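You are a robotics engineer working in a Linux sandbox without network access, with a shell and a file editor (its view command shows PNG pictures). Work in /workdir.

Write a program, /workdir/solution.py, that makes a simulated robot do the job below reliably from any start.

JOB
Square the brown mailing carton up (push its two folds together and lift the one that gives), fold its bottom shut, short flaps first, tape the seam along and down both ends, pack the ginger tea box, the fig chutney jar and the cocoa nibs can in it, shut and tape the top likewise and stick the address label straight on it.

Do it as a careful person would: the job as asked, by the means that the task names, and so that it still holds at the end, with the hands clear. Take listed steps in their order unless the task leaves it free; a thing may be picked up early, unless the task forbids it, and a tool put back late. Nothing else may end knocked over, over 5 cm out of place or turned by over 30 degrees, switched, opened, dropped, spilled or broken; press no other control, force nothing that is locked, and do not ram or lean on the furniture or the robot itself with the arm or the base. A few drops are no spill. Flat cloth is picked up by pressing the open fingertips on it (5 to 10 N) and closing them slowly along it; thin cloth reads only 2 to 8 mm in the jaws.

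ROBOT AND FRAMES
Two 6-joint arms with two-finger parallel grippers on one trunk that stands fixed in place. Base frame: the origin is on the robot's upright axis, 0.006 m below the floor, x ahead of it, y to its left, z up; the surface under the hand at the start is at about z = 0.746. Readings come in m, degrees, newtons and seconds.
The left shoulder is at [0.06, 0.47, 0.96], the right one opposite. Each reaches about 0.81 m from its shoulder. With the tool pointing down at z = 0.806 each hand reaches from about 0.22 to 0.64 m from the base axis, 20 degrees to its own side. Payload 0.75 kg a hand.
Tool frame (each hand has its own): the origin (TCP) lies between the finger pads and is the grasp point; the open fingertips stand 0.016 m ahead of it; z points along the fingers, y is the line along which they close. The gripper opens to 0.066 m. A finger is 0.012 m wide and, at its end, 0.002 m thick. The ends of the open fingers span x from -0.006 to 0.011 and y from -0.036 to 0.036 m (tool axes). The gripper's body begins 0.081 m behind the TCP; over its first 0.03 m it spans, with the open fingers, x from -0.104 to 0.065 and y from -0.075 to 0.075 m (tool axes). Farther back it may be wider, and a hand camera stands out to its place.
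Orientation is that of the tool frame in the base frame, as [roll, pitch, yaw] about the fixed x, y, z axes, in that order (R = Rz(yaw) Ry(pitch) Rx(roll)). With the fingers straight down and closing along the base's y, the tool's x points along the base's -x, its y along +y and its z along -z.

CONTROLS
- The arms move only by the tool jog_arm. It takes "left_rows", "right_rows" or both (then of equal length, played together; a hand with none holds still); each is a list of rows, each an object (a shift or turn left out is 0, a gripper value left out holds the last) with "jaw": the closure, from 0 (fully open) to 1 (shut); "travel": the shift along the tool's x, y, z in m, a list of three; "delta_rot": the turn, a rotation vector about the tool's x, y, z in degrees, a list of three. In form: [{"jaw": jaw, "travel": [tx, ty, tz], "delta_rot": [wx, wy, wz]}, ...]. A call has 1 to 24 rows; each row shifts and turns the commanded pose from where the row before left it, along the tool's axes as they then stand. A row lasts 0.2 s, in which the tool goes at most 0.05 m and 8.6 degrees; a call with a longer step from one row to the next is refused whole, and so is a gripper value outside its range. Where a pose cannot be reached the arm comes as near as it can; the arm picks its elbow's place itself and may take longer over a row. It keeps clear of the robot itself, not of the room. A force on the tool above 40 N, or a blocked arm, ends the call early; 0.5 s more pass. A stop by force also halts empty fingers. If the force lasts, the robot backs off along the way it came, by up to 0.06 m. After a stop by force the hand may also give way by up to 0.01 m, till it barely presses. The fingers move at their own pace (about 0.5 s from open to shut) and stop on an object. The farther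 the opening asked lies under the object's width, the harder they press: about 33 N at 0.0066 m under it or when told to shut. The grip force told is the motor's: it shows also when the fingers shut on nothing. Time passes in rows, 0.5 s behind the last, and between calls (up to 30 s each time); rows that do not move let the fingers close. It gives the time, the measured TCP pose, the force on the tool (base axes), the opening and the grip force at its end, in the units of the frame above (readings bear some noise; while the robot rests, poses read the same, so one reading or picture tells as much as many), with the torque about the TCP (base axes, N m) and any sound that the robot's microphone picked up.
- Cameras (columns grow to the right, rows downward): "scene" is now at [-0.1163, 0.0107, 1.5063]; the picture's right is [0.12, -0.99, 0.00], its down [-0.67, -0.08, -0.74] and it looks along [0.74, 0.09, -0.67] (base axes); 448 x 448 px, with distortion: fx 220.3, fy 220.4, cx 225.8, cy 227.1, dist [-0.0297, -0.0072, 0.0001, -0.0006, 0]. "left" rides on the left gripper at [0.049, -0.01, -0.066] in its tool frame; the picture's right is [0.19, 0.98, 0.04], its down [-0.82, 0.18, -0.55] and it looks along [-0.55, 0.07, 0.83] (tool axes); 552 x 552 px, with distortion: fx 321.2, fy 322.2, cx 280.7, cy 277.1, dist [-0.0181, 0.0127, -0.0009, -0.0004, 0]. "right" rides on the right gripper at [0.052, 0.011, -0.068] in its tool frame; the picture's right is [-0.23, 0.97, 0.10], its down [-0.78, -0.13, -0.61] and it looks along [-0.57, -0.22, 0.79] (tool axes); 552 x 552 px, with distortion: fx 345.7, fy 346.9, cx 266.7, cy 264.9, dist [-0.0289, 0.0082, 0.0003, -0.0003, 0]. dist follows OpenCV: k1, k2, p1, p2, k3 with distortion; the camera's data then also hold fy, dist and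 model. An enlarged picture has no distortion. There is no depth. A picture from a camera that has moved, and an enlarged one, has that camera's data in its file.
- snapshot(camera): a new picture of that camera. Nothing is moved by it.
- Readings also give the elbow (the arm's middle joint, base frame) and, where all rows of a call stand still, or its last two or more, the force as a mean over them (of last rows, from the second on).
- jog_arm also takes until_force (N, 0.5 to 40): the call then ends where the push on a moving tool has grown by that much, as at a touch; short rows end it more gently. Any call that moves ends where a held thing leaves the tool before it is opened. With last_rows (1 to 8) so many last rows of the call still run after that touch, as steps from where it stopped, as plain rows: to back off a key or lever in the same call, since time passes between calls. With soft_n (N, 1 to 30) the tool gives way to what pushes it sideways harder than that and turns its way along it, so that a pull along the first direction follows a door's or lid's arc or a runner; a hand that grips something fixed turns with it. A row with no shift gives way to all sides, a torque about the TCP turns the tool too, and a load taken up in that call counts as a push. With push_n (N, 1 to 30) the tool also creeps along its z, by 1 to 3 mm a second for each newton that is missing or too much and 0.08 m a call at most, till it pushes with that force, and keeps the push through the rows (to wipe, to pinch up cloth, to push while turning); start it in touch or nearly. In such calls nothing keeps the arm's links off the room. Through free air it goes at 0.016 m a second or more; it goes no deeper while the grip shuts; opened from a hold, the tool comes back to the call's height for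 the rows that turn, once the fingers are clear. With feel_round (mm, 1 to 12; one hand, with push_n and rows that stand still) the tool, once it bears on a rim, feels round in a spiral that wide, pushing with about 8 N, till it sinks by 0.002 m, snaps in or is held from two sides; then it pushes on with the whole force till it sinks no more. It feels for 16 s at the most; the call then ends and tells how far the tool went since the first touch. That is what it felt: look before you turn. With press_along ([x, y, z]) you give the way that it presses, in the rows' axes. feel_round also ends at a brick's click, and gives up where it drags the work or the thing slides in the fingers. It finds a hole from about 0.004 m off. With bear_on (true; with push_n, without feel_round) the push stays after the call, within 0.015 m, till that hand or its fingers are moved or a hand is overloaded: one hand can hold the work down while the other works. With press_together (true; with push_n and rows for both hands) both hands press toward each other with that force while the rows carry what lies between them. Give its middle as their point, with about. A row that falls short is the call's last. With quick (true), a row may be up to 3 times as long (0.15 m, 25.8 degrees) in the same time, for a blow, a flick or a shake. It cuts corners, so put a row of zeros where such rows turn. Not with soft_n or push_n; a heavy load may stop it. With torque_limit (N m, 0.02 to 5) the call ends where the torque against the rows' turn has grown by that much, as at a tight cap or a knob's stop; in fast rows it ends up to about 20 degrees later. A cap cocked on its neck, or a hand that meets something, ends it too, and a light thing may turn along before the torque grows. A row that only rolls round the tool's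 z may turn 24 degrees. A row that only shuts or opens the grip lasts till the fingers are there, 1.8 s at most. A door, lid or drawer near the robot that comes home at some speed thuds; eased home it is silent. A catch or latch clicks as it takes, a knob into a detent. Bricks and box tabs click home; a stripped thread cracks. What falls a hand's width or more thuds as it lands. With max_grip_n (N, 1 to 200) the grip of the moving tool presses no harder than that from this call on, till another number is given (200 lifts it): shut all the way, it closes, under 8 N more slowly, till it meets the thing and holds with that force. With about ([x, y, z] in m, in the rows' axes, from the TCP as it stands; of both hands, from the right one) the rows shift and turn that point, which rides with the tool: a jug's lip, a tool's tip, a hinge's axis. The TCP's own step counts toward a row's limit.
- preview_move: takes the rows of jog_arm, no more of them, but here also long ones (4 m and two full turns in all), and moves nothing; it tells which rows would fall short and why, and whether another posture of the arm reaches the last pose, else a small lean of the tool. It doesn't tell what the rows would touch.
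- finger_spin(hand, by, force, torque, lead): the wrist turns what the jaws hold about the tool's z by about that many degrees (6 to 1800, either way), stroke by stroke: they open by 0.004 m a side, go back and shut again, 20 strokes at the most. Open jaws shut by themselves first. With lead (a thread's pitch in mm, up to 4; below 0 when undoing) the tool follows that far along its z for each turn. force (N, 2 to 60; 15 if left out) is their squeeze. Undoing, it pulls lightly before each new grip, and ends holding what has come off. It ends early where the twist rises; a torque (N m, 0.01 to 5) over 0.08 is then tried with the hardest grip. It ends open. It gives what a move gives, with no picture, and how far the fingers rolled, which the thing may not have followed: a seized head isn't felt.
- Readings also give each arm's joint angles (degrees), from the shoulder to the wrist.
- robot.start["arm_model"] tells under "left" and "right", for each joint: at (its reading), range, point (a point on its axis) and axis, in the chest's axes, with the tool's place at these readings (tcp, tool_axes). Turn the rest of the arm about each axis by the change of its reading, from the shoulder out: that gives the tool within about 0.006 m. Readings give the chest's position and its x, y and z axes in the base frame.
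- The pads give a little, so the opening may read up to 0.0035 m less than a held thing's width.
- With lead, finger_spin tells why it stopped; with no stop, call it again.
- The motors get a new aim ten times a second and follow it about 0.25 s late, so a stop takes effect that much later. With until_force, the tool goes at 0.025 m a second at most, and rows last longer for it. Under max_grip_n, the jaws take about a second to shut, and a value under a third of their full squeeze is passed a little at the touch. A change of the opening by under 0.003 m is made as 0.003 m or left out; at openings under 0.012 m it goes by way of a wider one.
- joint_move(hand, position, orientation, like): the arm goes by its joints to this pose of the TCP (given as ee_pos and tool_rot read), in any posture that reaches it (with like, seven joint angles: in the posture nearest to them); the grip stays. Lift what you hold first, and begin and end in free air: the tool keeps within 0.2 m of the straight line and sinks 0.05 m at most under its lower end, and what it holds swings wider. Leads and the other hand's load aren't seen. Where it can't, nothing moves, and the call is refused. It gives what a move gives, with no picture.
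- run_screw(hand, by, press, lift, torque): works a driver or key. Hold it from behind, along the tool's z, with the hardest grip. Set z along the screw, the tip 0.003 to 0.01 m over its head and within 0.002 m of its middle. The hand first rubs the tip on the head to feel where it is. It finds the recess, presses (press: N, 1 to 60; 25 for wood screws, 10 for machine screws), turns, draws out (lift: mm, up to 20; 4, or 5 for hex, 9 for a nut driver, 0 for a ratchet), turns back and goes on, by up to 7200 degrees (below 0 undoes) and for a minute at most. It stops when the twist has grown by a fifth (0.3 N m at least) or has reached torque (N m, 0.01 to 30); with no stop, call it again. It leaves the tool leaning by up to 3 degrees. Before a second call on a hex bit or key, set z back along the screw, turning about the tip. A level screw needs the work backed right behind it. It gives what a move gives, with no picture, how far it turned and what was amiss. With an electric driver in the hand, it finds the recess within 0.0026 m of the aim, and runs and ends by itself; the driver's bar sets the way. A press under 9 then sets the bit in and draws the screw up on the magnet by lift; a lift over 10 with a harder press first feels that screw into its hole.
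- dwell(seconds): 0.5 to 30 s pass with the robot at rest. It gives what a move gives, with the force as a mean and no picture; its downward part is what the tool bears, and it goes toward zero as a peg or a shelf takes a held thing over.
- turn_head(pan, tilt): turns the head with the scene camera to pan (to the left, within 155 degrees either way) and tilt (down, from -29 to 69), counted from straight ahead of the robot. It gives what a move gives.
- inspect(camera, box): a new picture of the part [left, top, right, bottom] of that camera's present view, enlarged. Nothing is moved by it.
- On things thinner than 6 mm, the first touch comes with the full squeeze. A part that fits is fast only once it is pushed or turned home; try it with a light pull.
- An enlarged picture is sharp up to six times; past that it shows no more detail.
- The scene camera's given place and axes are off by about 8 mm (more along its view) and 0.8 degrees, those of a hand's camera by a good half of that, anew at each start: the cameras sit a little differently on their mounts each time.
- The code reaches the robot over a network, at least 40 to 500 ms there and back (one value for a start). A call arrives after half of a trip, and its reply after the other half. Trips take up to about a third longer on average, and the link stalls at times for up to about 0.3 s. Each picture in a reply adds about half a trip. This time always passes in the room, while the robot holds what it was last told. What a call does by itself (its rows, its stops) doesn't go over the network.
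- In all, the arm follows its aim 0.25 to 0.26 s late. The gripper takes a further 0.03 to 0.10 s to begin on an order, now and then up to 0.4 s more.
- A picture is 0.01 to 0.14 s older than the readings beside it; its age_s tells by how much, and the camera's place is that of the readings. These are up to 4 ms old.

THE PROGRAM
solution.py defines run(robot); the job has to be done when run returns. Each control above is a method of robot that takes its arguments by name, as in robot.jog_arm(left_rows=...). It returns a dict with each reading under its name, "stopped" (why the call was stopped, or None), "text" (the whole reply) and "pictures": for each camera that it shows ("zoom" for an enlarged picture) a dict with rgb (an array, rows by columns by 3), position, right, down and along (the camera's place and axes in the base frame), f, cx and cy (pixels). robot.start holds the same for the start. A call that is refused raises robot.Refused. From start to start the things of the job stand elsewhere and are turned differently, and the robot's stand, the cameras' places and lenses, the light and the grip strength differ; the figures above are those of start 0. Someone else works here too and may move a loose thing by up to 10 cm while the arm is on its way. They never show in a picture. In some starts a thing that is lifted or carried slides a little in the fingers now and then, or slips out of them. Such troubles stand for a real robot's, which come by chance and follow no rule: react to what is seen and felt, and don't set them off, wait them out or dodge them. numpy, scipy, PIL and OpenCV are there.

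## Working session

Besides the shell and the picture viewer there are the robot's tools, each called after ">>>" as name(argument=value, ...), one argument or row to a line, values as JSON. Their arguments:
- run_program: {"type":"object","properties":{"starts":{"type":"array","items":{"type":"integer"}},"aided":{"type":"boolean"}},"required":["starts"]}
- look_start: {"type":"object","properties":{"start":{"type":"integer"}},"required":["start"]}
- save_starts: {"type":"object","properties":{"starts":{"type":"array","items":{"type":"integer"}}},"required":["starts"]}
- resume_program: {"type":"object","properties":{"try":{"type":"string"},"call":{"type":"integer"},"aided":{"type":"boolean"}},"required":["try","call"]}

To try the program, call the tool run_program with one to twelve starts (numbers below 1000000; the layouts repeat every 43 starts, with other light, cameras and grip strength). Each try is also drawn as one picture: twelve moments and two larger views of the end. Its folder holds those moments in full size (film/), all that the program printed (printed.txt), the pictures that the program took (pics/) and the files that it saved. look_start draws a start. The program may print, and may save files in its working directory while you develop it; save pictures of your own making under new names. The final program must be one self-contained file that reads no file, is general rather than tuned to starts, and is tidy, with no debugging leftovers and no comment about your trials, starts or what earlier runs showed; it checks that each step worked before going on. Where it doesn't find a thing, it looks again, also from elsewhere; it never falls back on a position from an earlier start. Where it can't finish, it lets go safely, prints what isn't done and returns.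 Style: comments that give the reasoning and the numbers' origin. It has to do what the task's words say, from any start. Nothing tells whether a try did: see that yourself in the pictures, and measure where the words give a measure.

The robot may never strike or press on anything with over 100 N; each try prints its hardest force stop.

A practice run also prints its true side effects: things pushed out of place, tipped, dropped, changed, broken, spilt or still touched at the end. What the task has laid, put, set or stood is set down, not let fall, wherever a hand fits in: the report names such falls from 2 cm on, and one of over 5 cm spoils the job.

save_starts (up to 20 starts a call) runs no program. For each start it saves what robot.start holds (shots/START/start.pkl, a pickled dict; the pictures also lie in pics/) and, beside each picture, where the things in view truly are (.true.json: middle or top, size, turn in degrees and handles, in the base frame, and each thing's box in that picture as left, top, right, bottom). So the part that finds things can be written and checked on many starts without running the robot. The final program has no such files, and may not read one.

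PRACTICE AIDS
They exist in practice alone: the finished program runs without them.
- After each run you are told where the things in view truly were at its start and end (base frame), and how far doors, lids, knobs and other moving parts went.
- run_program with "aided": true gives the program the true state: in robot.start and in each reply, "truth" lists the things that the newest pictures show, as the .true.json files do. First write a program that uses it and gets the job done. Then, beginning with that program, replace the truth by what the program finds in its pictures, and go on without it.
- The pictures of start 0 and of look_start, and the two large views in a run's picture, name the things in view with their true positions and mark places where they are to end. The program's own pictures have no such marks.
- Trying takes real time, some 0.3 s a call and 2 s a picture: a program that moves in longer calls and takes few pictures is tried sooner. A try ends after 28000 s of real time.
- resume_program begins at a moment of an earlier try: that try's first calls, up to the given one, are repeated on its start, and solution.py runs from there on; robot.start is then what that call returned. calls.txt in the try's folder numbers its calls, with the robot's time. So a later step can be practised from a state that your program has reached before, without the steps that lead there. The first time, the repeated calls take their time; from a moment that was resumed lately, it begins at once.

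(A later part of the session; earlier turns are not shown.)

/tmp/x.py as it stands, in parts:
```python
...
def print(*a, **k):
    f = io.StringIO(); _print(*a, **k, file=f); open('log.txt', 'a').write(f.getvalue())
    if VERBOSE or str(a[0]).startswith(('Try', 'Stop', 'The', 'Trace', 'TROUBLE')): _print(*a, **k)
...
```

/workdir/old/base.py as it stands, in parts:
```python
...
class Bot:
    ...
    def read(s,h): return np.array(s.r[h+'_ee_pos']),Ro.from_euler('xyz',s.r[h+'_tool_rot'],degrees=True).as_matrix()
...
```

>>> run_program(
  starts=[30,31,32,33,34,35,36,37,38,39],
)

```text
start 30: the program ran to its end; ended at 1705 s after 701 calls; force stops 0; side effects: none; picture: runs/133_start30/film.png
truly, at the start (base frame, m): brown mailing carton middle [0.326, -0.258, 0.738], turned -103.0 degrees; ginger tea box middle [0.235, -0.022, 0.765], turned 117.0 degrees; brown mailing carton inside top [0.283, -0.249, 0.815], turned -103.0 degrees; fig chutney jar middle [0.319, -0.058, 0.769], turned -118.0 degrees; cocoa nibs can middle [0.335, 0.043, 0.775], turned -89.0 degrees; address label middle [0.454, -0.013, 0.811], turned -117.0 degrees; label feeder middle [0.477, -0.025, 0.774], turned -117.0 degrees; brown mailing carton left wall middle [0.334, -0.224, 0.744], turned to 2.0 degrees (shut 90.0, open 0.0); brown mailing carton left bottom flap middle [0.251, -0.205, 0.744], turned to 0.0 degrees (shut 90.0, open 0.0); brown mailing carton back wall middle [0.293, -0.405, 0.747], turned to 178.0 degrees (shut 90.0, open 0.0); brown mailing carton left top flap middle [0.417, -0.242, 0.744], turned to 0.0 degrees (shut 90.0, open 0.0); brown mailing carton back bottom flap middle [0.207, -0.385, 0.747], turned to 0.0 degrees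 (shut 90.0, open 0.0); brown mailing carton front bottom flap middle [0.239, -0.239, 0.738], turned to 0.0 degrees (shut 90.0, open 0.0); brown mailing carton back top flap middle [0.38, -0.424, 0.747], turned to 0.0 degrees (shut 90.0, open 0.0); brown mailing carton front top flap middle [0.413, -0.278, 0.738], turned to 0.0 degrees (shut 90.0, open 0.0); carton leaflet middle [0.584, -0.354, 0.869], turned -92.0 degrees
truly, at the end (base frame, m): brown mailing carton middle [0.427, -0.197, 0.789], turned -74.0 degrees; fig chutney jar middle [0.3, -0.209, 0.775], turned 158.0 degrees; cocoa nibs can middle [0.359, -0.17, 0.782], turned -35.0 degrees; address label middle [0.335, -0.223, 0.841], turned -163.0 degrees; red tape gun middle [0.206, -0.658, 0.765], turned 22.0 degrees
truly, parts that move: brown mailing carton left wall turns from 90 (shut) to 0 (open) degrees: 2 at the start, 2 to 128.4 on the way, 88.9 at the end; brown mailing carton left bottom flap turns from 90 (shut) to 0 (open) degrees: 0 at the start, 0 to 98.3 on the way, 89.7 at the end; brown mailing carton back wall turns from 90 (shut) to 0 (open) degrees: 178 at the start, 51.6 to 178 on the way, 91.1 at the end; brown mailing carton left top flap turns from 90 (shut) to 0 (open) degrees: 0 at the start, 0 to 96.8 on the way, 89.9 at the end; brown mailing carton back bottom flap turns from 90 (shut) to 0 (open) degrees: 0 at the start, 0 to 90.3 on the way, 90 at the end; brown mailing carton front bottom flap turns from 90 (shut) to 0 (open) degrees: 0 at the start, 0 to 90.3 on the way, 90 at the end; brown mailing carton back top flap turns from 90 (shut) to 0 (open) degrees: 0 at the start, -0.5 to 90.8 on the way, 90.2 at the end; brown mailing carton front top flap turns from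 90 (shut) to 0 (open) degrees: 0 at the start, -0.5 to 90.3 on the way, 90.2 at the end
Trying again, as the tape does not run along the seam and down both ends.
Trying again, as the tape does not run along the seam and down both ends.
The carton is packed, taped and labelled.

start 31: the program ran to its end; ended at 1188 s after 488 calls; force stops 0; side effects: none; picture: runs/133_start31/film.png
truly, at the start (base frame, m): brown mailing carton middle [0.529, -0.103, 0.751], turned -68.0 degrees; ginger tea box middle [0.348, 0.184, 0.778], turned -10.0 degrees; brown mailing carton inside top [0.488, -0.12, 0.827], turned -68.0 degrees; fig chutney jar middle [0.441, 0.116, 0.782], turned -65.0 degrees; cocoa nibs can middle [0.398, 0.269, 0.786], turned -69.0 degrees; address label middle [0.58, 0.216, 0.824], turned -86.0 degrees; brown mailing carton left bottom flap middle [0.437, -0.103, 0.757], turned to 0.0 degrees (shut 90.0, open 0.0); brown mailing carton front bottom flap middle [0.447, -0.137, 0.751], turned to 0.0 degrees (shut 90.0, open 0.0); brown mailing carton left wall middle [0.516, -0.071, 0.757], turned to 2.0 degrees (shut 90.0, open 0.0); brown mailing carton back bottom flap middle [0.503, -0.276, 0.76], turned to 0.0 degrees (shut 90.0, open 0.0); brown mailing carton back wall middle [0.585, -0.242, 0.76], turned to 178.0 degrees (shut 90.0, open 0.0); brown mailing carton left top flap middle [0.595, -0.039, 0.757], turned to 0.0 degrees (shut 90.0, open 0.0); brown mailing carton front top flap middle [0.611, -0.07, 0.751], turned to 0.0 degrees (shut 90.0, open 0.0); label feeder middle [0.606, 0.218, 0.786], turned -86.0 degrees; brown mailing carton back top flap middle [0.668, -0.209, 0.76], turned to 0.0 degrees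 (shut 90.0, open 0.0)
truly, at the end (base frame, m): brown mailing carton middle [0.456, -0.175, 0.802], turned -74.0 degrees; ginger tea box middle [0.406, -0.222, 0.785], turned 3.0 degrees; fig chutney jar middle [0.336, -0.191, 0.787], turned 119.0 degrees; cocoa nibs can middle [0.383, -0.164, 0.793], turned 163.0 degrees; address label middle [0.361, -0.204, 0.854], turned -163.0 degrees
truly, parts that move: brown mailing carton left bottom flap turns from 90 (shut) to 0 (open) degrees: 0 at the start, 0 to 90 on the way, 89.7 at the end; brown mailing carton front bottom flap turns from 90 (shut) to 0 (open) degrees: 0 at the start, -1.5 to 89.8 on the way, 89.8 at the end; brown mailing carton left wall turns from 90 (shut) to 0 (open) degrees: 2 at the start, 2 to 134.1 on the way, 88.4 at the end; brown mailing carton back bottom flap turns from 90 (shut) to 0 (open) degrees: 0 at the start, -6.9 to 90.3 on the way, 89.8 at the end; brown mailing carton back wall turns from 90 (shut) to 0 (open) degrees: 178 at the start, 45.9 to 178 on the way, 91.6 at the end; brown mailing carton left top flap turns from 90 (shut) to 0 (open) degrees: 0 at the start, -0.7 to 94.4 on the way, 89.9 at the end; brown mailing carton front top flap turns from 90 (shut) to 0 (open) degrees: 0 at the start, 0 to 90.3 on the way, 90.2 at the end; brown mailing carton back top flap turns from 90 (shut) to 0 (open) degrees: 0 at the start, -1.2 to 90.3 on the way, 90.2 at the end
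The carton is packed, taped and labelled.

start 32: the program ran to its end; ended at 1104 s after 474 calls; force stops 0; side effects: none; picture: runs/133_start32/film.png
truly, at the start (base frame, m): brown mailing carton middle [0.417, -0.257, 0.744], turned -99.0 degrees; ginger tea box middle [0.266, 0.021, 0.772], turned -125.0 degrees; brown mailing carton inside top [0.372, -0.25, 0.82], turned -99.0 degrees; fig chutney jar middle [0.371, 0.002, 0.775], turned -90.0 degrees; cocoa nibs can middle [0.328, 0.086, 0.78], turned -76.0 degrees; address label middle [0.5, 0.067, 0.817], turned -112.0 degrees; brown mailing carton back wall middle [0.394, -0.405, 0.753], turned to 178.0 degrees (shut 90.0, open 0.0); brown mailing carton back top flap middle [0.482, -0.419, 0.753], turned to 0.0 degrees (shut 90.0, open 0.0); label feeder middle [0.524, 0.057, 0.779], turned -112.0 degrees; brown mailing carton front top flap middle [0.504, -0.27, 0.744], turned to 0.0 degrees (shut 90.0, open 0.0); brown mailing carton left wall middle [0.422, -0.222, 0.75], turned to 2.0 degrees (shut 90.0, open 0.0); brown mailing carton left top flap middle [0.506, -0.235, 0.75], turned to 0.0 degrees (shut 90.0, open 0.0); brown mailing carton back bottom flap middle [0.306, -0.392, 0.753], turned to 0.0 degrees (shut 90.0, open 0.0); brown mailing carton front bottom flap middle [0.329, -0.244, 0.744], turned to 0.0 degrees (shut 90.0, open 0.0); brown mailing carton left bottom flap middle [0.338, -0.21, 0.75], turned to 0.0 degrees (shut 90.0, open 0.0); carton leaflet middle [0.736, -0.267, 0.875], turned -98.0 degrees
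truly, at the end (base frame, m): brown mailing carton middle [0.443, -0.189, 0.794], turned -72.0 degrees; ginger tea box middle [0.398, -0.24, 0.779], turned -175.0 degrees; brown mailing carton inside top [0.37, -0.213, 0.75], turned -72.0 degrees; fig chutney jar middle [0.322, -0.207, 0.781], turned -173.0 degrees; cocoa nibs can middle [0.377, -0.176, 0.787], turned -82.0 degrees; address label middle [0.354, -0.219, 0.847], turned -160.0 degrees; red tape gun middle [0.442, -0.608, 0.771], turned 4.0 degrees
truly, parts that move: brown mailing carton back wall turns from 90 (shut) to 0 (open) degrees: 178 at the start, 49.4 to 178 on the way, 90.8 at the end; brown mailing carton back top flap turns from 90 (shut) to 0 (open) degrees: 0 at the start, -0.1 to 90.3 on the way, 90.2 at the end; brown mailing carton front top flap turns from 90 (shut) to 0 (open) degrees: 0 at the start, 0 to 90.3 on the way, 90.2 at the end; brown mailing carton left wall turns from 90 (shut) to 0 (open) degrees: 2 at the start, 2 to 130.6 on the way, 89.2 at the end; brown mailing carton left top flap turns from 90 (shut) to 0 (open) degrees: 0 at the start, 0 to 94.3 on the way, 89.9 at the end; brown mailing carton back bottom flap turns from 90 (shut) to 0 (open) degrees: 0 at the start, 0 to 90.3 on the way, 90 at the end; brown mailing carton front bottom flap turns from 90 (shut) to 0 (open) degrees: 0 at the start, 0 to 90.3 on the way, 90 at the end; brown mailing carton left bottom flap turns from 90 (shut) to 0 (open) degrees: 0 at the start, 0 to 93 on the way, 89.7 at the end
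The carton is packed, taped and labelled.

start 33: the program ran to its end; ended at 1728 s after 623 calls; force stops 1, the hardest at 40 N; side effects: none; picture: runs/133_start33/film.png
truly, at the start (base frame, m): brown mailing carton middle [0.43, -0.228, 0.74], turned -89.0 degrees; ginger tea box middle [0.224, 0.068, 0.767], turned -58.0 degrees; brown mailing carton inside top [0.386, -0.228, 0.817], turned -89.0 degrees; fig chutney jar middle [0.324, 0.051, 0.771], turned -104.0 degrees; cocoa nibs can middle [0.322, 0.12, 0.777], turned -77.0 degrees; address label middle [0.429, 0.12, 0.813], turned -92.0 degrees; brown mailing carton back bottom flap middle [0.344, -0.379, 0.749], turned to 0.0 degrees (shut 90.0, open 0.0); label feeder middle [0.455, 0.119, 0.776], turned -92.0 degrees; brown mailing carton front bottom flap middle [0.341, -0.229, 0.74], turned to 0.0 degrees (shut 90.0, open 0.0); brown mailing carton left bottom flap middle [0.345, -0.194, 0.746], turned to 0.0 degrees (shut 90.0, open 0.0); brown mailing carton back wall middle [0.433, -0.377, 0.749], turned to 178.0 degrees (shut 90.0, open 0.0); brown mailing carton left wall middle [0.43, -0.193, 0.746], turned to 2.0 degrees (shut 90.0, open 0.0); brown mailing carton back top flap middle [0.522, -0.376, 0.749], turned to 0.0 degrees (shut 90.0, open 0.0); brown mailing carton left top flap middle [0.514, -0.191, 0.746], turned to 0.0 degrees (shut 90.0, open 0.0); brown mailing carton front top flap middle [0.519, -0.226, 0.74], turned to 0.0 degrees (shut 90.0, open 0.0); carton leaflet middle [0.663, -0.25, 0.871], turned -86.0 degrees
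truly, at the end (base frame, m): brown mailing carton middle [0.432, -0.189, 0.79], turned -69.0 degrees; ginger tea box middle [0.386, -0.239, 0.774], turned 8.0 degrees; brown mailing carton inside top [0.36, -0.217, 0.746], turned -69.0 degrees; fig chutney jar middle [0.314, -0.213, 0.777], turned 86.0 degrees; cocoa nibs can middle [0.361, -0.17, 0.784], turned -78.0 degrees; address label middle [0.342, -0.226, 0.843], turned -155.0 degrees; red tape gun middle [0.334, -0.595, 0.767], turned -41.0 degrees
truly, parts that move: brown mailing carton back bottom flap turns from 90 (shut) to 0 (open) degrees: 0 at the start, 0 to 90.3 on the way, 90 at the end; brown mailing carton front bottom flap turns from 90 (shut) to 0 (open) degrees: 0 at the start, 0 to 90.3 on the way, 90 at the end; brown mailing carton left bottom flap turns from 90 (shut) to 0 (open) degrees: 0 at the start, 0 to 95.4 on the way, 89.7 at the end; brown mailing carton back wall turns from 90 (shut) to 0 (open) degrees: 178 at the start, 50.1 to 178 on the way, 91.3 at the end; brown mailing carton left wall turns from 90 (shut) to 0 (open) degrees: 2 at the start, 2 to 129.9 on the way, 88.7 at the end; brown mailing carton back top flap turns from 90 (shut) to 0 (open) degrees: 0 at the start, -0.6 to 90.3 on the way, 90.2 at the end; brown mailing carton left top flap turns from 90 (shut) to 0 (open) degrees: 0 at the start, 0 to 95.6 on the way, 89.9 at the end; brown mailing carton front top flap turns from 90 (shut) to 0 (open) degrees: 0 at the start, 0 to 90.3 on the way, 90.2 at the end
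Trying again, as the tape does not run along the seam and down both ends.
Trying again, as a move was stopped: stopped in row 9 (left hand): the force on the tool passed its limit at 40 N (the readings are from after the stop); the commanded pose is now the measured one.
Trying again, as the tape does not stick.
The carton is packed, taped and labelled.

start 34: the program ran to its end; ended at 1183 s after 446 calls; force stops 0; side effects: none; picture: runs/133_start34/film.png
truly, at the start (base frame, m): brown mailing carton middle [0.394, -0.212, 0.745], turned -73.0 degrees; ginger tea box middle [0.326, 0.072, 0.772], turned 110.0 degrees; brown mailing carton inside top [0.352, -0.225, 0.822], turned -73.0 degrees; fig chutney jar middle [0.445, -0.023, 0.776], turned -79.0 degrees; cocoa nibs can middle [0.42, 0.118, 0.778], turned -88.0 degrees; address label middle [0.565, 0.036, 0.819], turned -82.0 degrees; brown mailing carton left bottom flap middle [0.303, -0.204, 0.752], turned to 0.0 degrees (shut 90.0, open 0.0); brown mailing carton front bottom flap middle [0.309, -0.238, 0.745], turned to 0.0 degrees (shut 90.0, open 0.0); brown mailing carton left wall middle [0.384, -0.178, 0.752], turned to 2.0 degrees (shut 90.0, open 0.0); label feeder middle [0.591, 0.04, 0.781], turned -82.0 degrees; brown mailing carton back bottom flap middle [0.354, -0.381, 0.754], turned to 0.0 degrees (shut 90.0, open 0.0); brown mailing carton back wall middle [0.439, -0.355, 0.754], turned to 178.0 degrees (shut 90.0, open 0.0); brown mailing carton left top flap middle [0.465, -0.153, 0.752], turned to 0.0 degrees (shut 90.0, open 0.0); brown mailing carton front top flap middle [0.479, -0.185, 0.745], turned to 0.0 degrees (shut 90.0, open 0.0);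 brown mailing carton back top flap middle [0.524, -0.328, 0.754], turned to 0.0 degrees (shut 90.0, open 0.0)
truly, at the end (base frame, m): brown mailing carton middle [0.425, -0.193, 0.796], turned -73.0 degrees; ginger tea box middle [0.378, -0.249, 0.779], turned 2.0 degrees; fig chutney jar middle [0.302, -0.209, 0.782], turned -43.0 degrees; cocoa nibs can middle [0.358, -0.169, 0.785], turned -64.0 degrees; address label middle [0.33, -0.221, 0.848], turned -162.0 degrees; red tape gun middle [0.395, -0.593, 0.772], turned -31.0 degrees
truly, parts that move: brown mailing carton left bottom flap turns from 90 (shut) to 0 (open) degrees: 0 at the start, 0 to 94.9 on the way, 89.7 at the end; brown mailing carton front bottom flap turns from 90 (shut) to 0 (open) degrees: 0 at the start, 0 to 90.4 on the way, 90 at the end; brown mailing carton left wall turns from 90 (shut) to 0 (open) degrees: 2 at the start, 2 to 129.7 on the way, 88.7 at the end; brown mailing carton back bottom flap turns from 90 (shut) to 0 (open) degrees: 0 at the start, 0 to 90.3 on the way, 90 at the end; brown mailing carton back wall turns from 90 (shut) to 0 (open) degrees: 178 at the start, 50.3 to 178 on the way, 91.3 at the end; brown mailing carton left top flap turns from 90 (shut) to 0 (open) degrees: 0 at the start, 0 to 92.1 on the way, 89.9 at the end; brown mailing carton front top flap turns from 90 (shut) to 0 (open) degrees: 0 at the start, 0 to 90.3 on the way, 90.2 at the end; brown mailing carton back top flap turns from 90 (shut) to 0 (open) degrees: 0 at the start, -0.2 to 90.5 on the way, 90.2 at the end
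The carton is packed, taped and labelled.

start 35: the program ran to its end; ended at 895 s after 423 calls; force stops 0; side effects: none; picture: runs/133_start35/film.png
truly, at the start (base frame, m): ginger tea box middle [0.295, 0.165, 0.776], turned 91.0 degrees; brown mailing carton inside top [0.435, -0.091, 0.823], turned -100.0 degrees; fig chutney jar middle [0.436, 0.142, 0.778], turned -76.0 degrees; cocoa nibs can middle [0.4, 0.215, 0.782], turned -68.0 degrees; address label middle [0.568, 0.187, 0.82], turned -54.0 degrees; brown mailing carton left bottom flap middle [0.402, -0.05, 0.753], turned to 0.0 degrees (shut 90.0, open 0.0); brown mailing carton front bottom flap middle [0.392, -0.084, 0.747], turned to 0.0 degrees (shut 90.0, open 0.0); brown mailing carton back bottom flap middle [0.365, -0.231, 0.756], turned to 0.0 degrees (shut 90.0, open 0.0); label feeder middle [0.589, 0.203, 0.782], turned -54.0 degrees; brown mailing carton left wall middle [0.485, -0.065, 0.753], turned to 2.0 degrees (shut 90.0, open 0.0); brown mailing carton back wall middle [0.453, -0.247, 0.756], turned to 178.0 degrees (shut 90.0, open 0.0); brown mailing carton left top flap middle [0.569, -0.08, 0.753], turned to 0.0 degrees (shut 90.0, open 0.0); brown mailing carton front top flap middle [0.567, -0.115, 0.747], turned to 0.0 degrees (shut 90.0, open 0.0); brown mailing carton back top flap middle [0.54, -0.262, 0.756], turned to 0.0 degrees (shut 90.0, open 0.0)
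truly, at the end (base frame, m): brown mailing carton middle [0.302, -0.236, 0.871], turned -74.0 degrees; ginger tea box middle [0.62, -0.404, 0.776], turned 7.0 degrees; fig chutney jar middle [0.455, 0.19, 0.778], turned -77.0 degrees; cocoa nibs can middle [0.286, 0.28, 0.782], turned 96.0 degrees; address label middle [0.568, 0.187, 0.82], turned -54.0 degrees; red tape gun middle [0.363, -0.604, 0.772], turned 110.0 degrees; brown mailing carton right bottom flap middle [0.397, -0.285, 0.92], turned to 87.4 degrees (shut 90.0, open 0.0)
truly, parts that move: brown mailing carton left bottom flap turns from 90 (shut) to 0 (open) degrees: 0 at the start, 0 to 95.1 on the way, 87.3 at the end; brown mailing carton front bottom flap turns from 90 (shut) to 0 (open) degrees: 0 at the start, 0 to 90.3 on the way, 51.5 at the end; brown mailing carton back bottom flap turns from 90 (shut) to 0 (open) degrees: 0 at the start, 0 to 90.3 on the way, 51.8 at the end; brown mailing carton left wall turns from 90 (shut) to 0 (open) degrees: 2 at the start, 2 to 132.8 on the way, 89.6 at the end; brown mailing carton back wall turns from 90 (shut) to 0 (open) degrees: 178 at the start, 47.2 to 178 on the way, 90.4 at the end; brown mailing carton left top flap turns from 90 (shut) to 0 (open) degrees: 0 at the start, 0 to 0 on the way, 0 at the end; brown mailing carton front top flap turns from 90 (shut) to 0 (open) degrees: 0 at the start, -0.4 to 3.5 on the way, 1.1 at the end; brown mailing carton back top flap turns from 90 (shut) to 0 (open) degrees: 0 at the start, -0.3 to 1.6 on the way, 0.2 at the end
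Trying again, as the jaws did not close on the fig chutney jar.
Trying again, as a move was stopped: stopped in row 8 (right hand): the held thing left the tool; the commanded pose is now the measured one.
Trying again, as the tape gun is not to be seen as it should be.
Trying again, as the tape gun is not to be seen as it should be.
Trying again, as the tape gun is not to be seen as it should be.
Stopped, as the tape gun is not to be seen as it should be. Not done: tape the bottom, lay the carton down, set it upright, pack the ginger tea box, pack the cocoa nibs can, pack the fig chutney jar, fold the top shut, tape the top, stick the label on, put the tape gun back.

start 36: the program ran to its end; ended at 1190 s after 466 calls; force stops 0; side effects: none; picture: runs/133_start36/film.png
truly, at the start (base frame, m): brown mailing carton middle [0.484, -0.143, 0.739], turned -104.0 degrees; ginger tea box middle [0.331, 0.106, 0.767], turned -148.0 degrees; brown mailing carton inside top [0.441, -0.133, 0.815], turned -104.0 degrees; fig chutney jar middle [0.432, 0.115, 0.77], turned -93.0 degrees; cocoa nibs can middle [0.39, 0.246, 0.773], turned -53.0 degrees; address label middle [0.541, 0.177, 0.812], turned -94.0 degrees; label feeder middle [0.567, 0.175, 0.774], turned -94.0 degrees; brown mailing carton left bottom flap middle [0.41, -0.089, 0.745], turned to 0.0 degrees (shut 90.0, open 0.0); brown mailing carton front bottom flap middle [0.398, -0.122, 0.739], turned to 0.0 degrees (shut 90.0, open 0.0); brown mailing carton back bottom flap middle [0.362, -0.268, 0.748], turned to 0.0 degrees (shut 90.0, open 0.0); brown mailing carton left wall middle [0.493, -0.109, 0.745], turned to 2.0 degrees (shut 90.0, open 0.0); brown mailing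 carton back wall middle [0.449, -0.289, 0.748], turned to 178.0 degrees (shut 90.0, open 0.0)
truly, at the end (base frame, m): brown mailing carton middle [0.448, -0.171, 0.789], turned -70.0 degrees; ginger tea box middle [0.402, -0.222, 0.774], turned -174.0 degrees; fig chutney jar middle [0.325, -0.192, 0.776], turned 35.0 degrees; cocoa nibs can middle [0.371, -0.154, 0.78], turned -146.0 degrees; address label middle [0.358, -0.205, 0.842], turned -158.0 degrees; red tape gun middle [0.493, -0.517, 0.766], turned -11.0 degrees
truly, parts that move: brown mailing carton left bottom flap turns from 90 (shut) to 0 (open) degrees: 0 at the start, 0 to 97 on the way, 89.7 at the end; brown mailing carton front bottom flap turns from 90 (shut) to 0 (open) degrees: 0 at the start, 0 to 90.3 on the way, 90 at the end; brown mailing carton back bottom flap turns from 90 (shut) to 0 (open) degrees: 0 at the start, 0 to 90.3 on the way, 90 at the end; brown mailing carton left wall turns from 90 (shut) to 0 (open) degrees: 2 at the start, 2 to 130.7 on the way, 89 at the end; brown mailing carton back wall turns from 90 (shut) to 0 (open) degrees: 178 at the start, 49.3 to 178 on the way, 91 at the end; brown mailing carton left top flap turns from 90 (shut) to 0 (open) degrees: 0 at the start, 0 to 91.5 on the way, 89.9 at the end; brown mailing carton front top flap turns from 90 (shut) to 0 (open) degrees: 0 at the start, -0.2 to 90.3 on the way, 90.2 at the end; brown mailing carton right bottom flap turns from 90 (shut) to 0 (open) degrees: -0 at the start, -0 to 104.7 on the way, 89.7 at the end
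The carton is packed, taped and labelled.

start 37: the program ran to its end; ended at 1394 s after 605 calls; force stops 0; side effects: none; picture: runs/133_start37/film.png
truly, at the start (base frame, m): brown mailing carton middle [0.462, -0.201, 0.732], turned -98.0 degrees; ginger tea box middle [0.36, 0.17, 0.76], turned -77.0 degrees; brown mailing carton inside top [0.417, -0.195, 0.809], turned -98.0 degrees; fig chutney jar middle [0.471, 0.086, 0.763], turned -103.0 degrees; cocoa nibs can middle [0.459, 0.185, 0.767], turned -106.0 degrees; address label middle [0.61, 0.17, 0.805], turned -91.0 degrees; brown mailing carton left bottom flap middle [0.382, -0.154, 0.738], turned to 0.0 degrees (shut 90.0, open 0.0); brown mailing carton front bottom flap middle [0.374, -0.189, 0.732], turned to 0.0 degrees (shut 90.0, open 0.0); brown mailing carton left wall middle [0.466, -0.166, 0.738], turned to 2.0 degrees (shut 90.0, open 0.0); brown mailing carton back bottom flap middle [0.353, -0.337, 0.741], turned to 0.0 degrees (shut 90.0, open 0.0); brown mailing carton back wall middle [0.441, -0.349, 0.741], turned to 178.0 degrees (shut 90.0, open 0.0); brown mailing carton left top flap middle [0.551, -0.178, 0.738], turned to 0.0 degrees (shut 90.0, open 0.0); brown mailing carton front top flap middle [0.55, -0.213, 0.732], turned to 0.0 degrees (shut 90.0, open 0.0); label feeder middle [0.636, 0.169, 0.768], turned -91.0 degrees; brown mailing carton back top flap middle [0.529, -0.361, 0.741], turned to 0.0 degrees (shut 90.0, open 0.0)
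truly, at the end (base frame, m): brown mailing carton middle [0.459, -0.15, 0.782], turned -69.0 degrees; ginger tea box middle [0.411, -0.197, 0.766], turned -172.0 degrees; fig chutney jar middle [0.338, -0.173, 0.769], turned 26.0 degrees; cocoa nibs can middle [0.383, -0.132, 0.774], turned 135.0 degrees; address label middle [0.372, -0.183, 0.835], turned -158.0 degrees; red tape gun middle [0.431, -0.555, 0.759], turned 23.0 degrees
truly, parts that move: brown mailing carton left bottom flap turns from 90 (shut) to 0 (open) degrees: 0 at the start, 0 to 96.7 on the way, 89.7 at the end; brown mailing carton front bottom flap turns from 90 (shut) to 0 (open) degrees: 0 at the start, 0 to 90.3 on the way, 90 at the end; brown mailing carton left wall turns from 90 (shut) to 0 (open) degrees: 2 at the start, 2 to 134.9 on the way, 89.7 at the end; brown mailing carton back bottom flap turns from 90 (shut) to 0 (open) degrees: 0 at the start, 0 to 90.3 on the way, 90 at the end; brown mailing carton back wall turns from 90 (shut) to 0 (open) degrees: 178 at the start, 45.1 to 178 on the way, 90.3 at the end; brown mailing carton left top flap turns from 90 (shut) to 0 (open) degrees: 0 at the start, 0 to 90 on the way, 89.9 at the end; brown mailing carton front top flap turns from 90 (shut) to 0 (open) degrees: 0 at the start, -0.2 to 90.3 on the way, 90.2 at the end; brown mailing carton back top flap turns from 90 (shut) to 0 (open) degrees: 0 at the start, -0.1 to 90.3 on the way, 90.2 at the end
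Trying again, as the tape does not run along the seam and down both ends.
Trying again, as a move was stopped: stopped in row 5 (left hand): the held thing left the tool; the commanded pose is now the measured one.
Trying again, as a move was stopped: stopped in row 6 (right hand): the held thing left the tool; the commanded pose is now the measured one.
Trying again, as a move was stopped: stopped in row 5 (left hand): the held thing left the tool; the commanded pose is now the measured one.
The carton is packed, taped and labelled.

start 38: the program ran to its end; ended at 1102 s after 487 calls; force stops 0; side effects: none; picture: runs/133_start38/film.png
truly, at the start (base frame, m): brown mailing carton middle [0.478, -0.217, 0.741], turned -95.0 degrees; ginger tea box middle [0.28, 0.049, 0.769], turned -66.0 degrees; brown mailing carton inside top [0.434, -0.213, 0.818], turned -95.0 degrees; fig chutney jar middle [0.401, -0.011, 0.773], turned -66.0 degrees; cocoa nibs can middle [0.349, 0.117, 0.776], turned -67.0 degrees; address label middle [0.516, 0.075, 0.815], turned -97.0 degrees; brown mailing carton back wall middle [0.465, -0.366, 0.751], turned to 178.0 degrees (shut 90.0, open 0.0); brown mailing carton back bottom flap middle [0.376, -0.358, 0.751], turned to 0.0 degrees (shut 90.0, open 0.0); label feeder middle [0.541, 0.071, 0.777], turned -97.0 degrees; brown mailing carton back top flap middle [0.553, -0.374, 0.751], turned to 0.0 degrees (shut 90.0, open 0.0); red tape gun middle [0.405, -0.572, 0.769], turned 21.0 degrees; brown mailing carton front bottom flap middle [0.39, -0.209, 0.741], turned to 0.0 degrees (shut 90.0, open 0.0); brown mailing carton left bottom flap middle [0.397, -0.174, 0.748], turned to 0.0 degrees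 (shut 90.0, open 0.0); brown mailing carton left wall middle [0.482, -0.182, 0.748], turned to 2.0 degrees (shut 90.0, open 0.0); brown mailing carton front top flap middle [0.567, -0.225, 0.741], turned to 0.0 degrees (shut 90.0, open 0.0); brown mailing carton left top flap middle [0.566, -0.19, 0.748], turned to 0.0 degrees (shut 90.0, open 0.0)
truly, at the end (base frame, m): brown mailing carton middle [0.448, -0.157, 0.792], turned -69.0 degrees; ginger tea box middle [0.405, -0.205, 0.775], turned 7.0 degrees; brown mailing carton inside top [0.377, -0.185, 0.747], turned -69.0 degrees; fig chutney jar middle [0.326, -0.178, 0.778], turned 94.0 degrees; cocoa nibs can middle [0.376, -0.136, 0.783], turned -40.0 degrees; address label middle [0.362, -0.191, 0.845], turned -156.0 degrees; red tape gun middle [0.407, -0.574, 0.769], turned 20.0 degrees
truly, parts that move: brown mailing carton back wall turns from 90 (shut) to 0 (open) degrees: 178 at the start, 45 to 178 on the way, 90.2 at the end; brown mailing carton back bottom flap turns from 90 (shut) to 0 (open) degrees: 0 at the start, 0 to 90.3 on the way, 90 at the end; brown mailing carton back top flap turns from 90 (shut) to 0 (open) degrees: 0 at the start, -6.8 to 90.3 on the way, 90.2 at the end; brown mailing carton front bottom flap turns from 90 (shut) to 0 (open) degrees: 0 at the start, 0 to 90.7 on the way, 90 at the end; brown mailing carton left bottom flap turns from 90 (shut) to 0 (open) degrees: 0 at the start, 0 to 96.7 on the way, 89.7 at the end; brown mailing carton left wall turns from 90 (shut) to 0 (open) degrees: 2 at the start, 2 to 135 on the way, 89.8 at the end; brown mailing carton front top flap turns from 90 (shut) to 0 (open) degrees: 0 at the start, -0.4 to 90.3 on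 the way, 90.2 at the end; brown mailing carton left top flap turns from 90 (shut) to 0 (open) degrees: 0 at the start, 0 to 93 on the way, 89.9 at the end
Trying again, as the right hand has no room or no reach for its way.
The carton is packed, taped and labelled.

start 39: the program ran to its end; ended at 1746 s after 711 calls; force stops 0; side effects: none; picture: runs/133_start39/film.png
truly, at the start (base frame, m): ginger tea box middle [0.348, 0.021, 0.771], turned 32.0 degrees; brown mailing carton inside top [0.404, -0.276, 0.819], turned -126.0 degrees; fig chutney jar middle [0.425, -0.062, 0.774], turned -123.0 degrees; cocoa nibs can middle [0.456, 0.081, 0.775], turned -96.0 degrees; address label middle [0.569, -0.006, 0.816], turned -92.0 degrees; brown mailing carton back bottom flap middle [0.28, -0.371, 0.751], turned to 0.0 degrees (shut 90.0, open 0.0); brown mailing carton back wall middle [0.352, -0.423, 0.751], turned to 178.0 degrees (shut 90.0, open 0.0); brown mailing carton front bottom flap middle [0.368, -0.25, 0.742], turned to 0.0 degrees (shut 90.0, open 0.0); brown mailing carton left bottom flap middle [0.391, -0.224, 0.749], turned to 0.0 degrees (shut 90.0, open 0.0); brown mailing carton back top flap middle [0.424, -0.475, 0.751], turned to 0.0 degrees (shut 90.0, open 0.0); brown mailing carton left wall middle [0.46, -0.273, 0.749], turned to 2.0 degrees (shut 90.0, open 0.0); brown mailing carton front top flap middle [0.512, -0.353, 0.742], turned to 0.0 degrees (shut 90.0, open 0.0); brown mailing carton left top flap middle [0.529, -0.323, 0.749], turned to 0.0 degrees (shut 90.0, open 0.0); red tape gun middle [0.34, -0.667, 0.77], turned 10.0 degrees; label feeder middle [0.595, -0.007, 0.778], turned -92.0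 degrees; carton leaflet middle [0.732, -0.366, 0.873], turned -108.0 degrees
truly, at the end (base frame, m): ginger tea box middle [0.39, -0.244, 0.778], turned 8.0 degrees; brown mailing carton inside top [0.364, -0.221, 0.748], turned -69.0 degrees; fig chutney jar middle [0.314, -0.221, 0.779], turned 12.0 degrees; cocoa nibs can middle [0.362, -0.176, 0.782], turned -96.0 degrees; address label middle [0.343, -0.231, 0.846], turned -158.0 degrees; red tape gun middle [0.339, -0.664, 0.77], turned 12.0 degrees
truly, parts that move: brown mailing carton back bottom flap turns from 90 (shut) to 0 (open) degrees: 0 at the start, 0 to 90.3 on the way, 90 at the end; brown mailing carton back wall turns from 90 (shut) to 0 (open) degrees: 178 at the start, 50.6 to 178 on the way, 91.4 at the end; brown mailing carton front bottom flap turns from 90 (shut) to 0 (open) degrees: 0 at the start, 0 to 90.3 on the way, 90 at the end; brown mailing carton left bottom flap turns from 90 (shut) to 0 (open) degrees: 0 at the start, 0 to 93.1 on the way, 89.7 at the end; brown mailing carton back top flap turns from 90 (shut) to 0 (open) degrees: 0 at the start, -0.9 to 90.3 on the way, 90.2 at the end; brown mailing carton left wall turns from 90 (shut) to 0 (open) degrees: 2 at the start, 2 to 129.4 on the way, 88.6 at the end; brown mailing carton front top flap turns from 90 (shut) to 0 (open) degrees: 0 at the start, -0.1 to 90.3 on the way, 90.1 at the end; brown mailing carton left top flap turns from 90 (shut) to 0 (open) degrees: 0 at the start, 0 to 98.5 on the way, 89.8 at the end
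Trying again, as the tape does not run along the seam and down both ends.
Trying again, as a move was stopped: stopped in row 8 (right hand): the held thing left the tool; the commanded pose is now the measured one.
Trying again, as the tape does not run along the seam and down both ends.
Trying again, as the tape does not run along the seam and down both ends.
The carton is packed, taped and labelled.
```

```bash
cd /workdir; python3 - <<'P'
import cv2,numpy as np
im=cv2.imread('runs/133_start30/film.png'); print(im.shape)
P
ls runs/133_start30 runs/133_start30/film
```

```text
(1000, 1280, 3)
runs/133_start30:
calls.txt
film
film.png
pics
printed.txt
solution.py

runs/133_start30/film:
00_0s.png
01_35s.png
02_85s.png
03_146s.png
04_248s.png
05_393s.png
06_558s.png
07_856s.png
08_1004s.png
09_1182s.png
10_1461s.png
11_1705s.png
```

View /workdir/runs/133_start35/film.png

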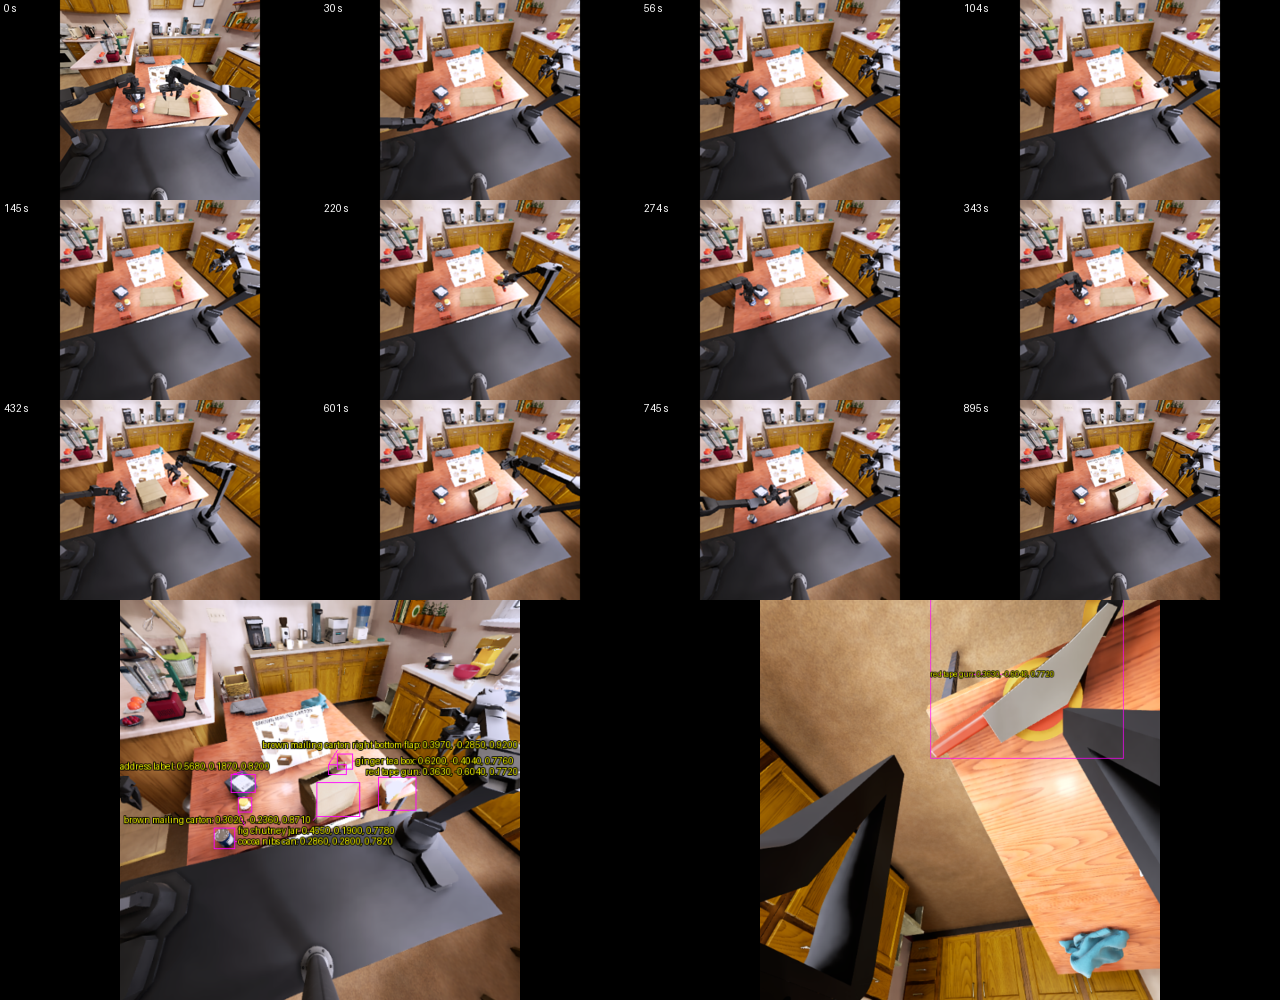

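```bash
cd /workdir; python3 - <<'P'
import cv2,numpy as np,glob
ims=[]
for s in (30,31,32,33,34,36,37,38,39):
    f=sorted(glob.glob(f'runs/133_start{s}/pics/*_zoom.png'),key=lambda f:int(f.split('/')[-1].split('_')[0]))
    im=cv2.resize(cv2.imread(f[-2]),(420,420),interpolation=cv2.INTER_AREA); cv2.putText(im,str(s),(4,20),0,.7,(0,255,255),2); ims.append(im)
cv2.imwrite('/tmp/m.png',np.vstack([np.hstack(ims[i:i+3]) for i in (0,3,6)]))
P
```

```text
(no output)
```

View /tmp/m.png

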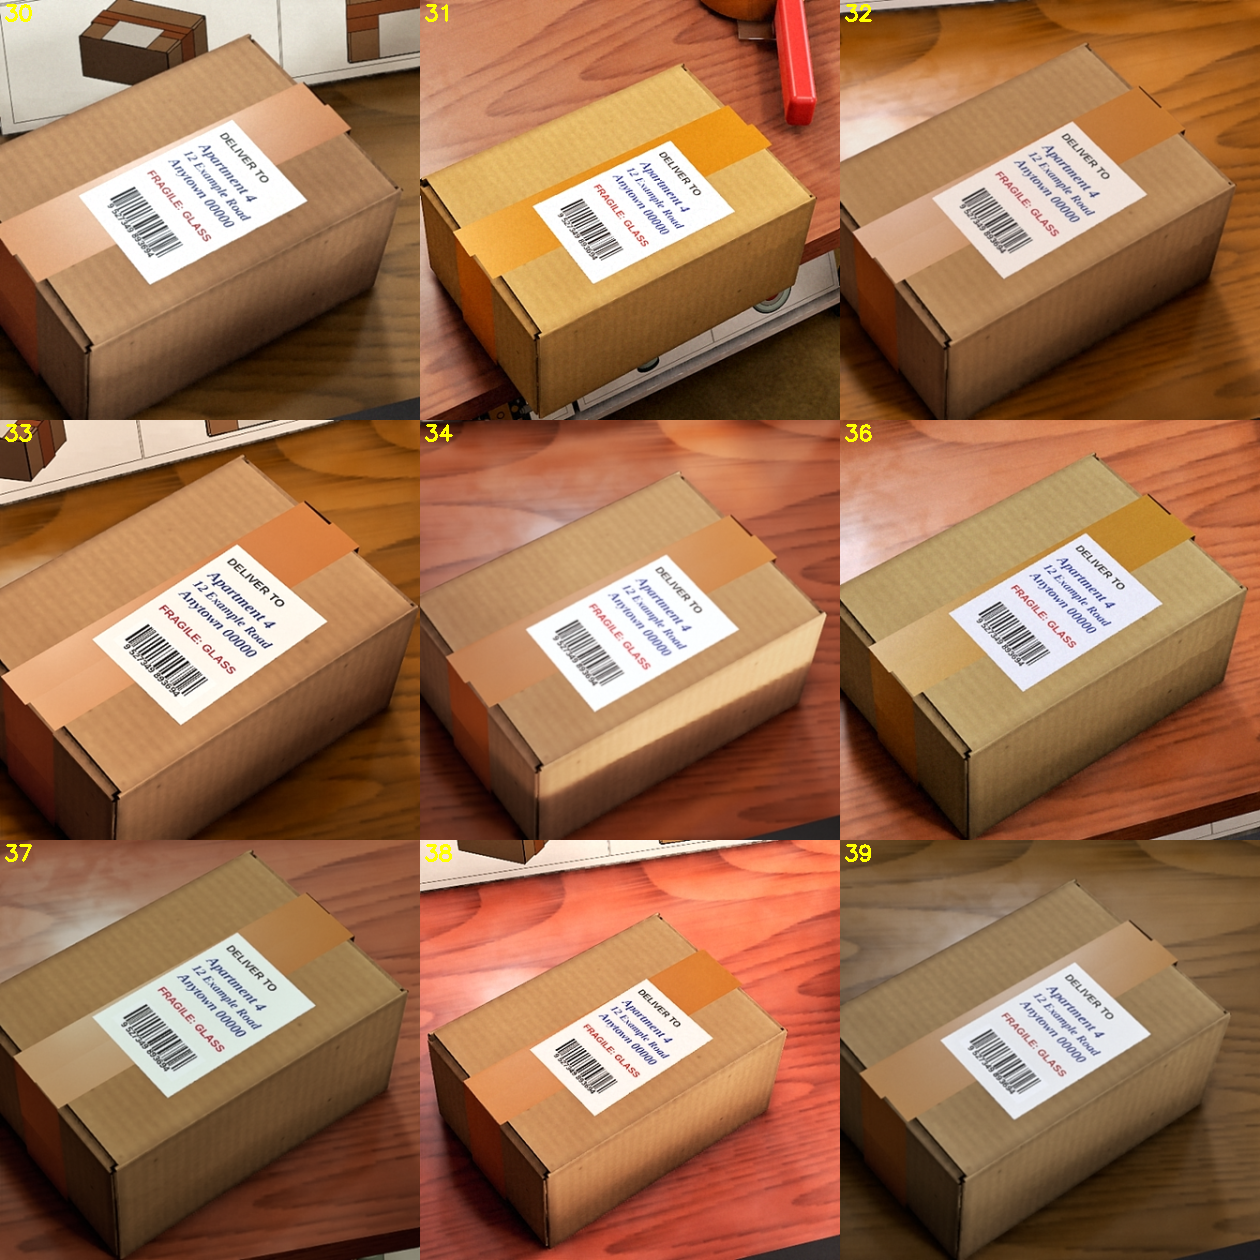

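```bash
cd /workdir && cmp solution.py old/final_133.py && echo same && wc solution.py && python -c "import ast;ast.parse(open('solution.py').read());print('parses')" && grep -n -E "open\(|pickle|imread|imwrite|\.save\(|truth|np\.load|start [0-9]+|trial|earlier run" solution.py | head -20; grep -n -E "^(import|from) " solution.py
```

```text
same
  2425  16291 126650 solution.py
parses
11:import contextlib
12:import copy
13:import functools
14:import itertools
15:from types import SimpleNamespace
17:import cv2
18:import numpy as np
19:from scipy.spatial.transform import Rotation
```

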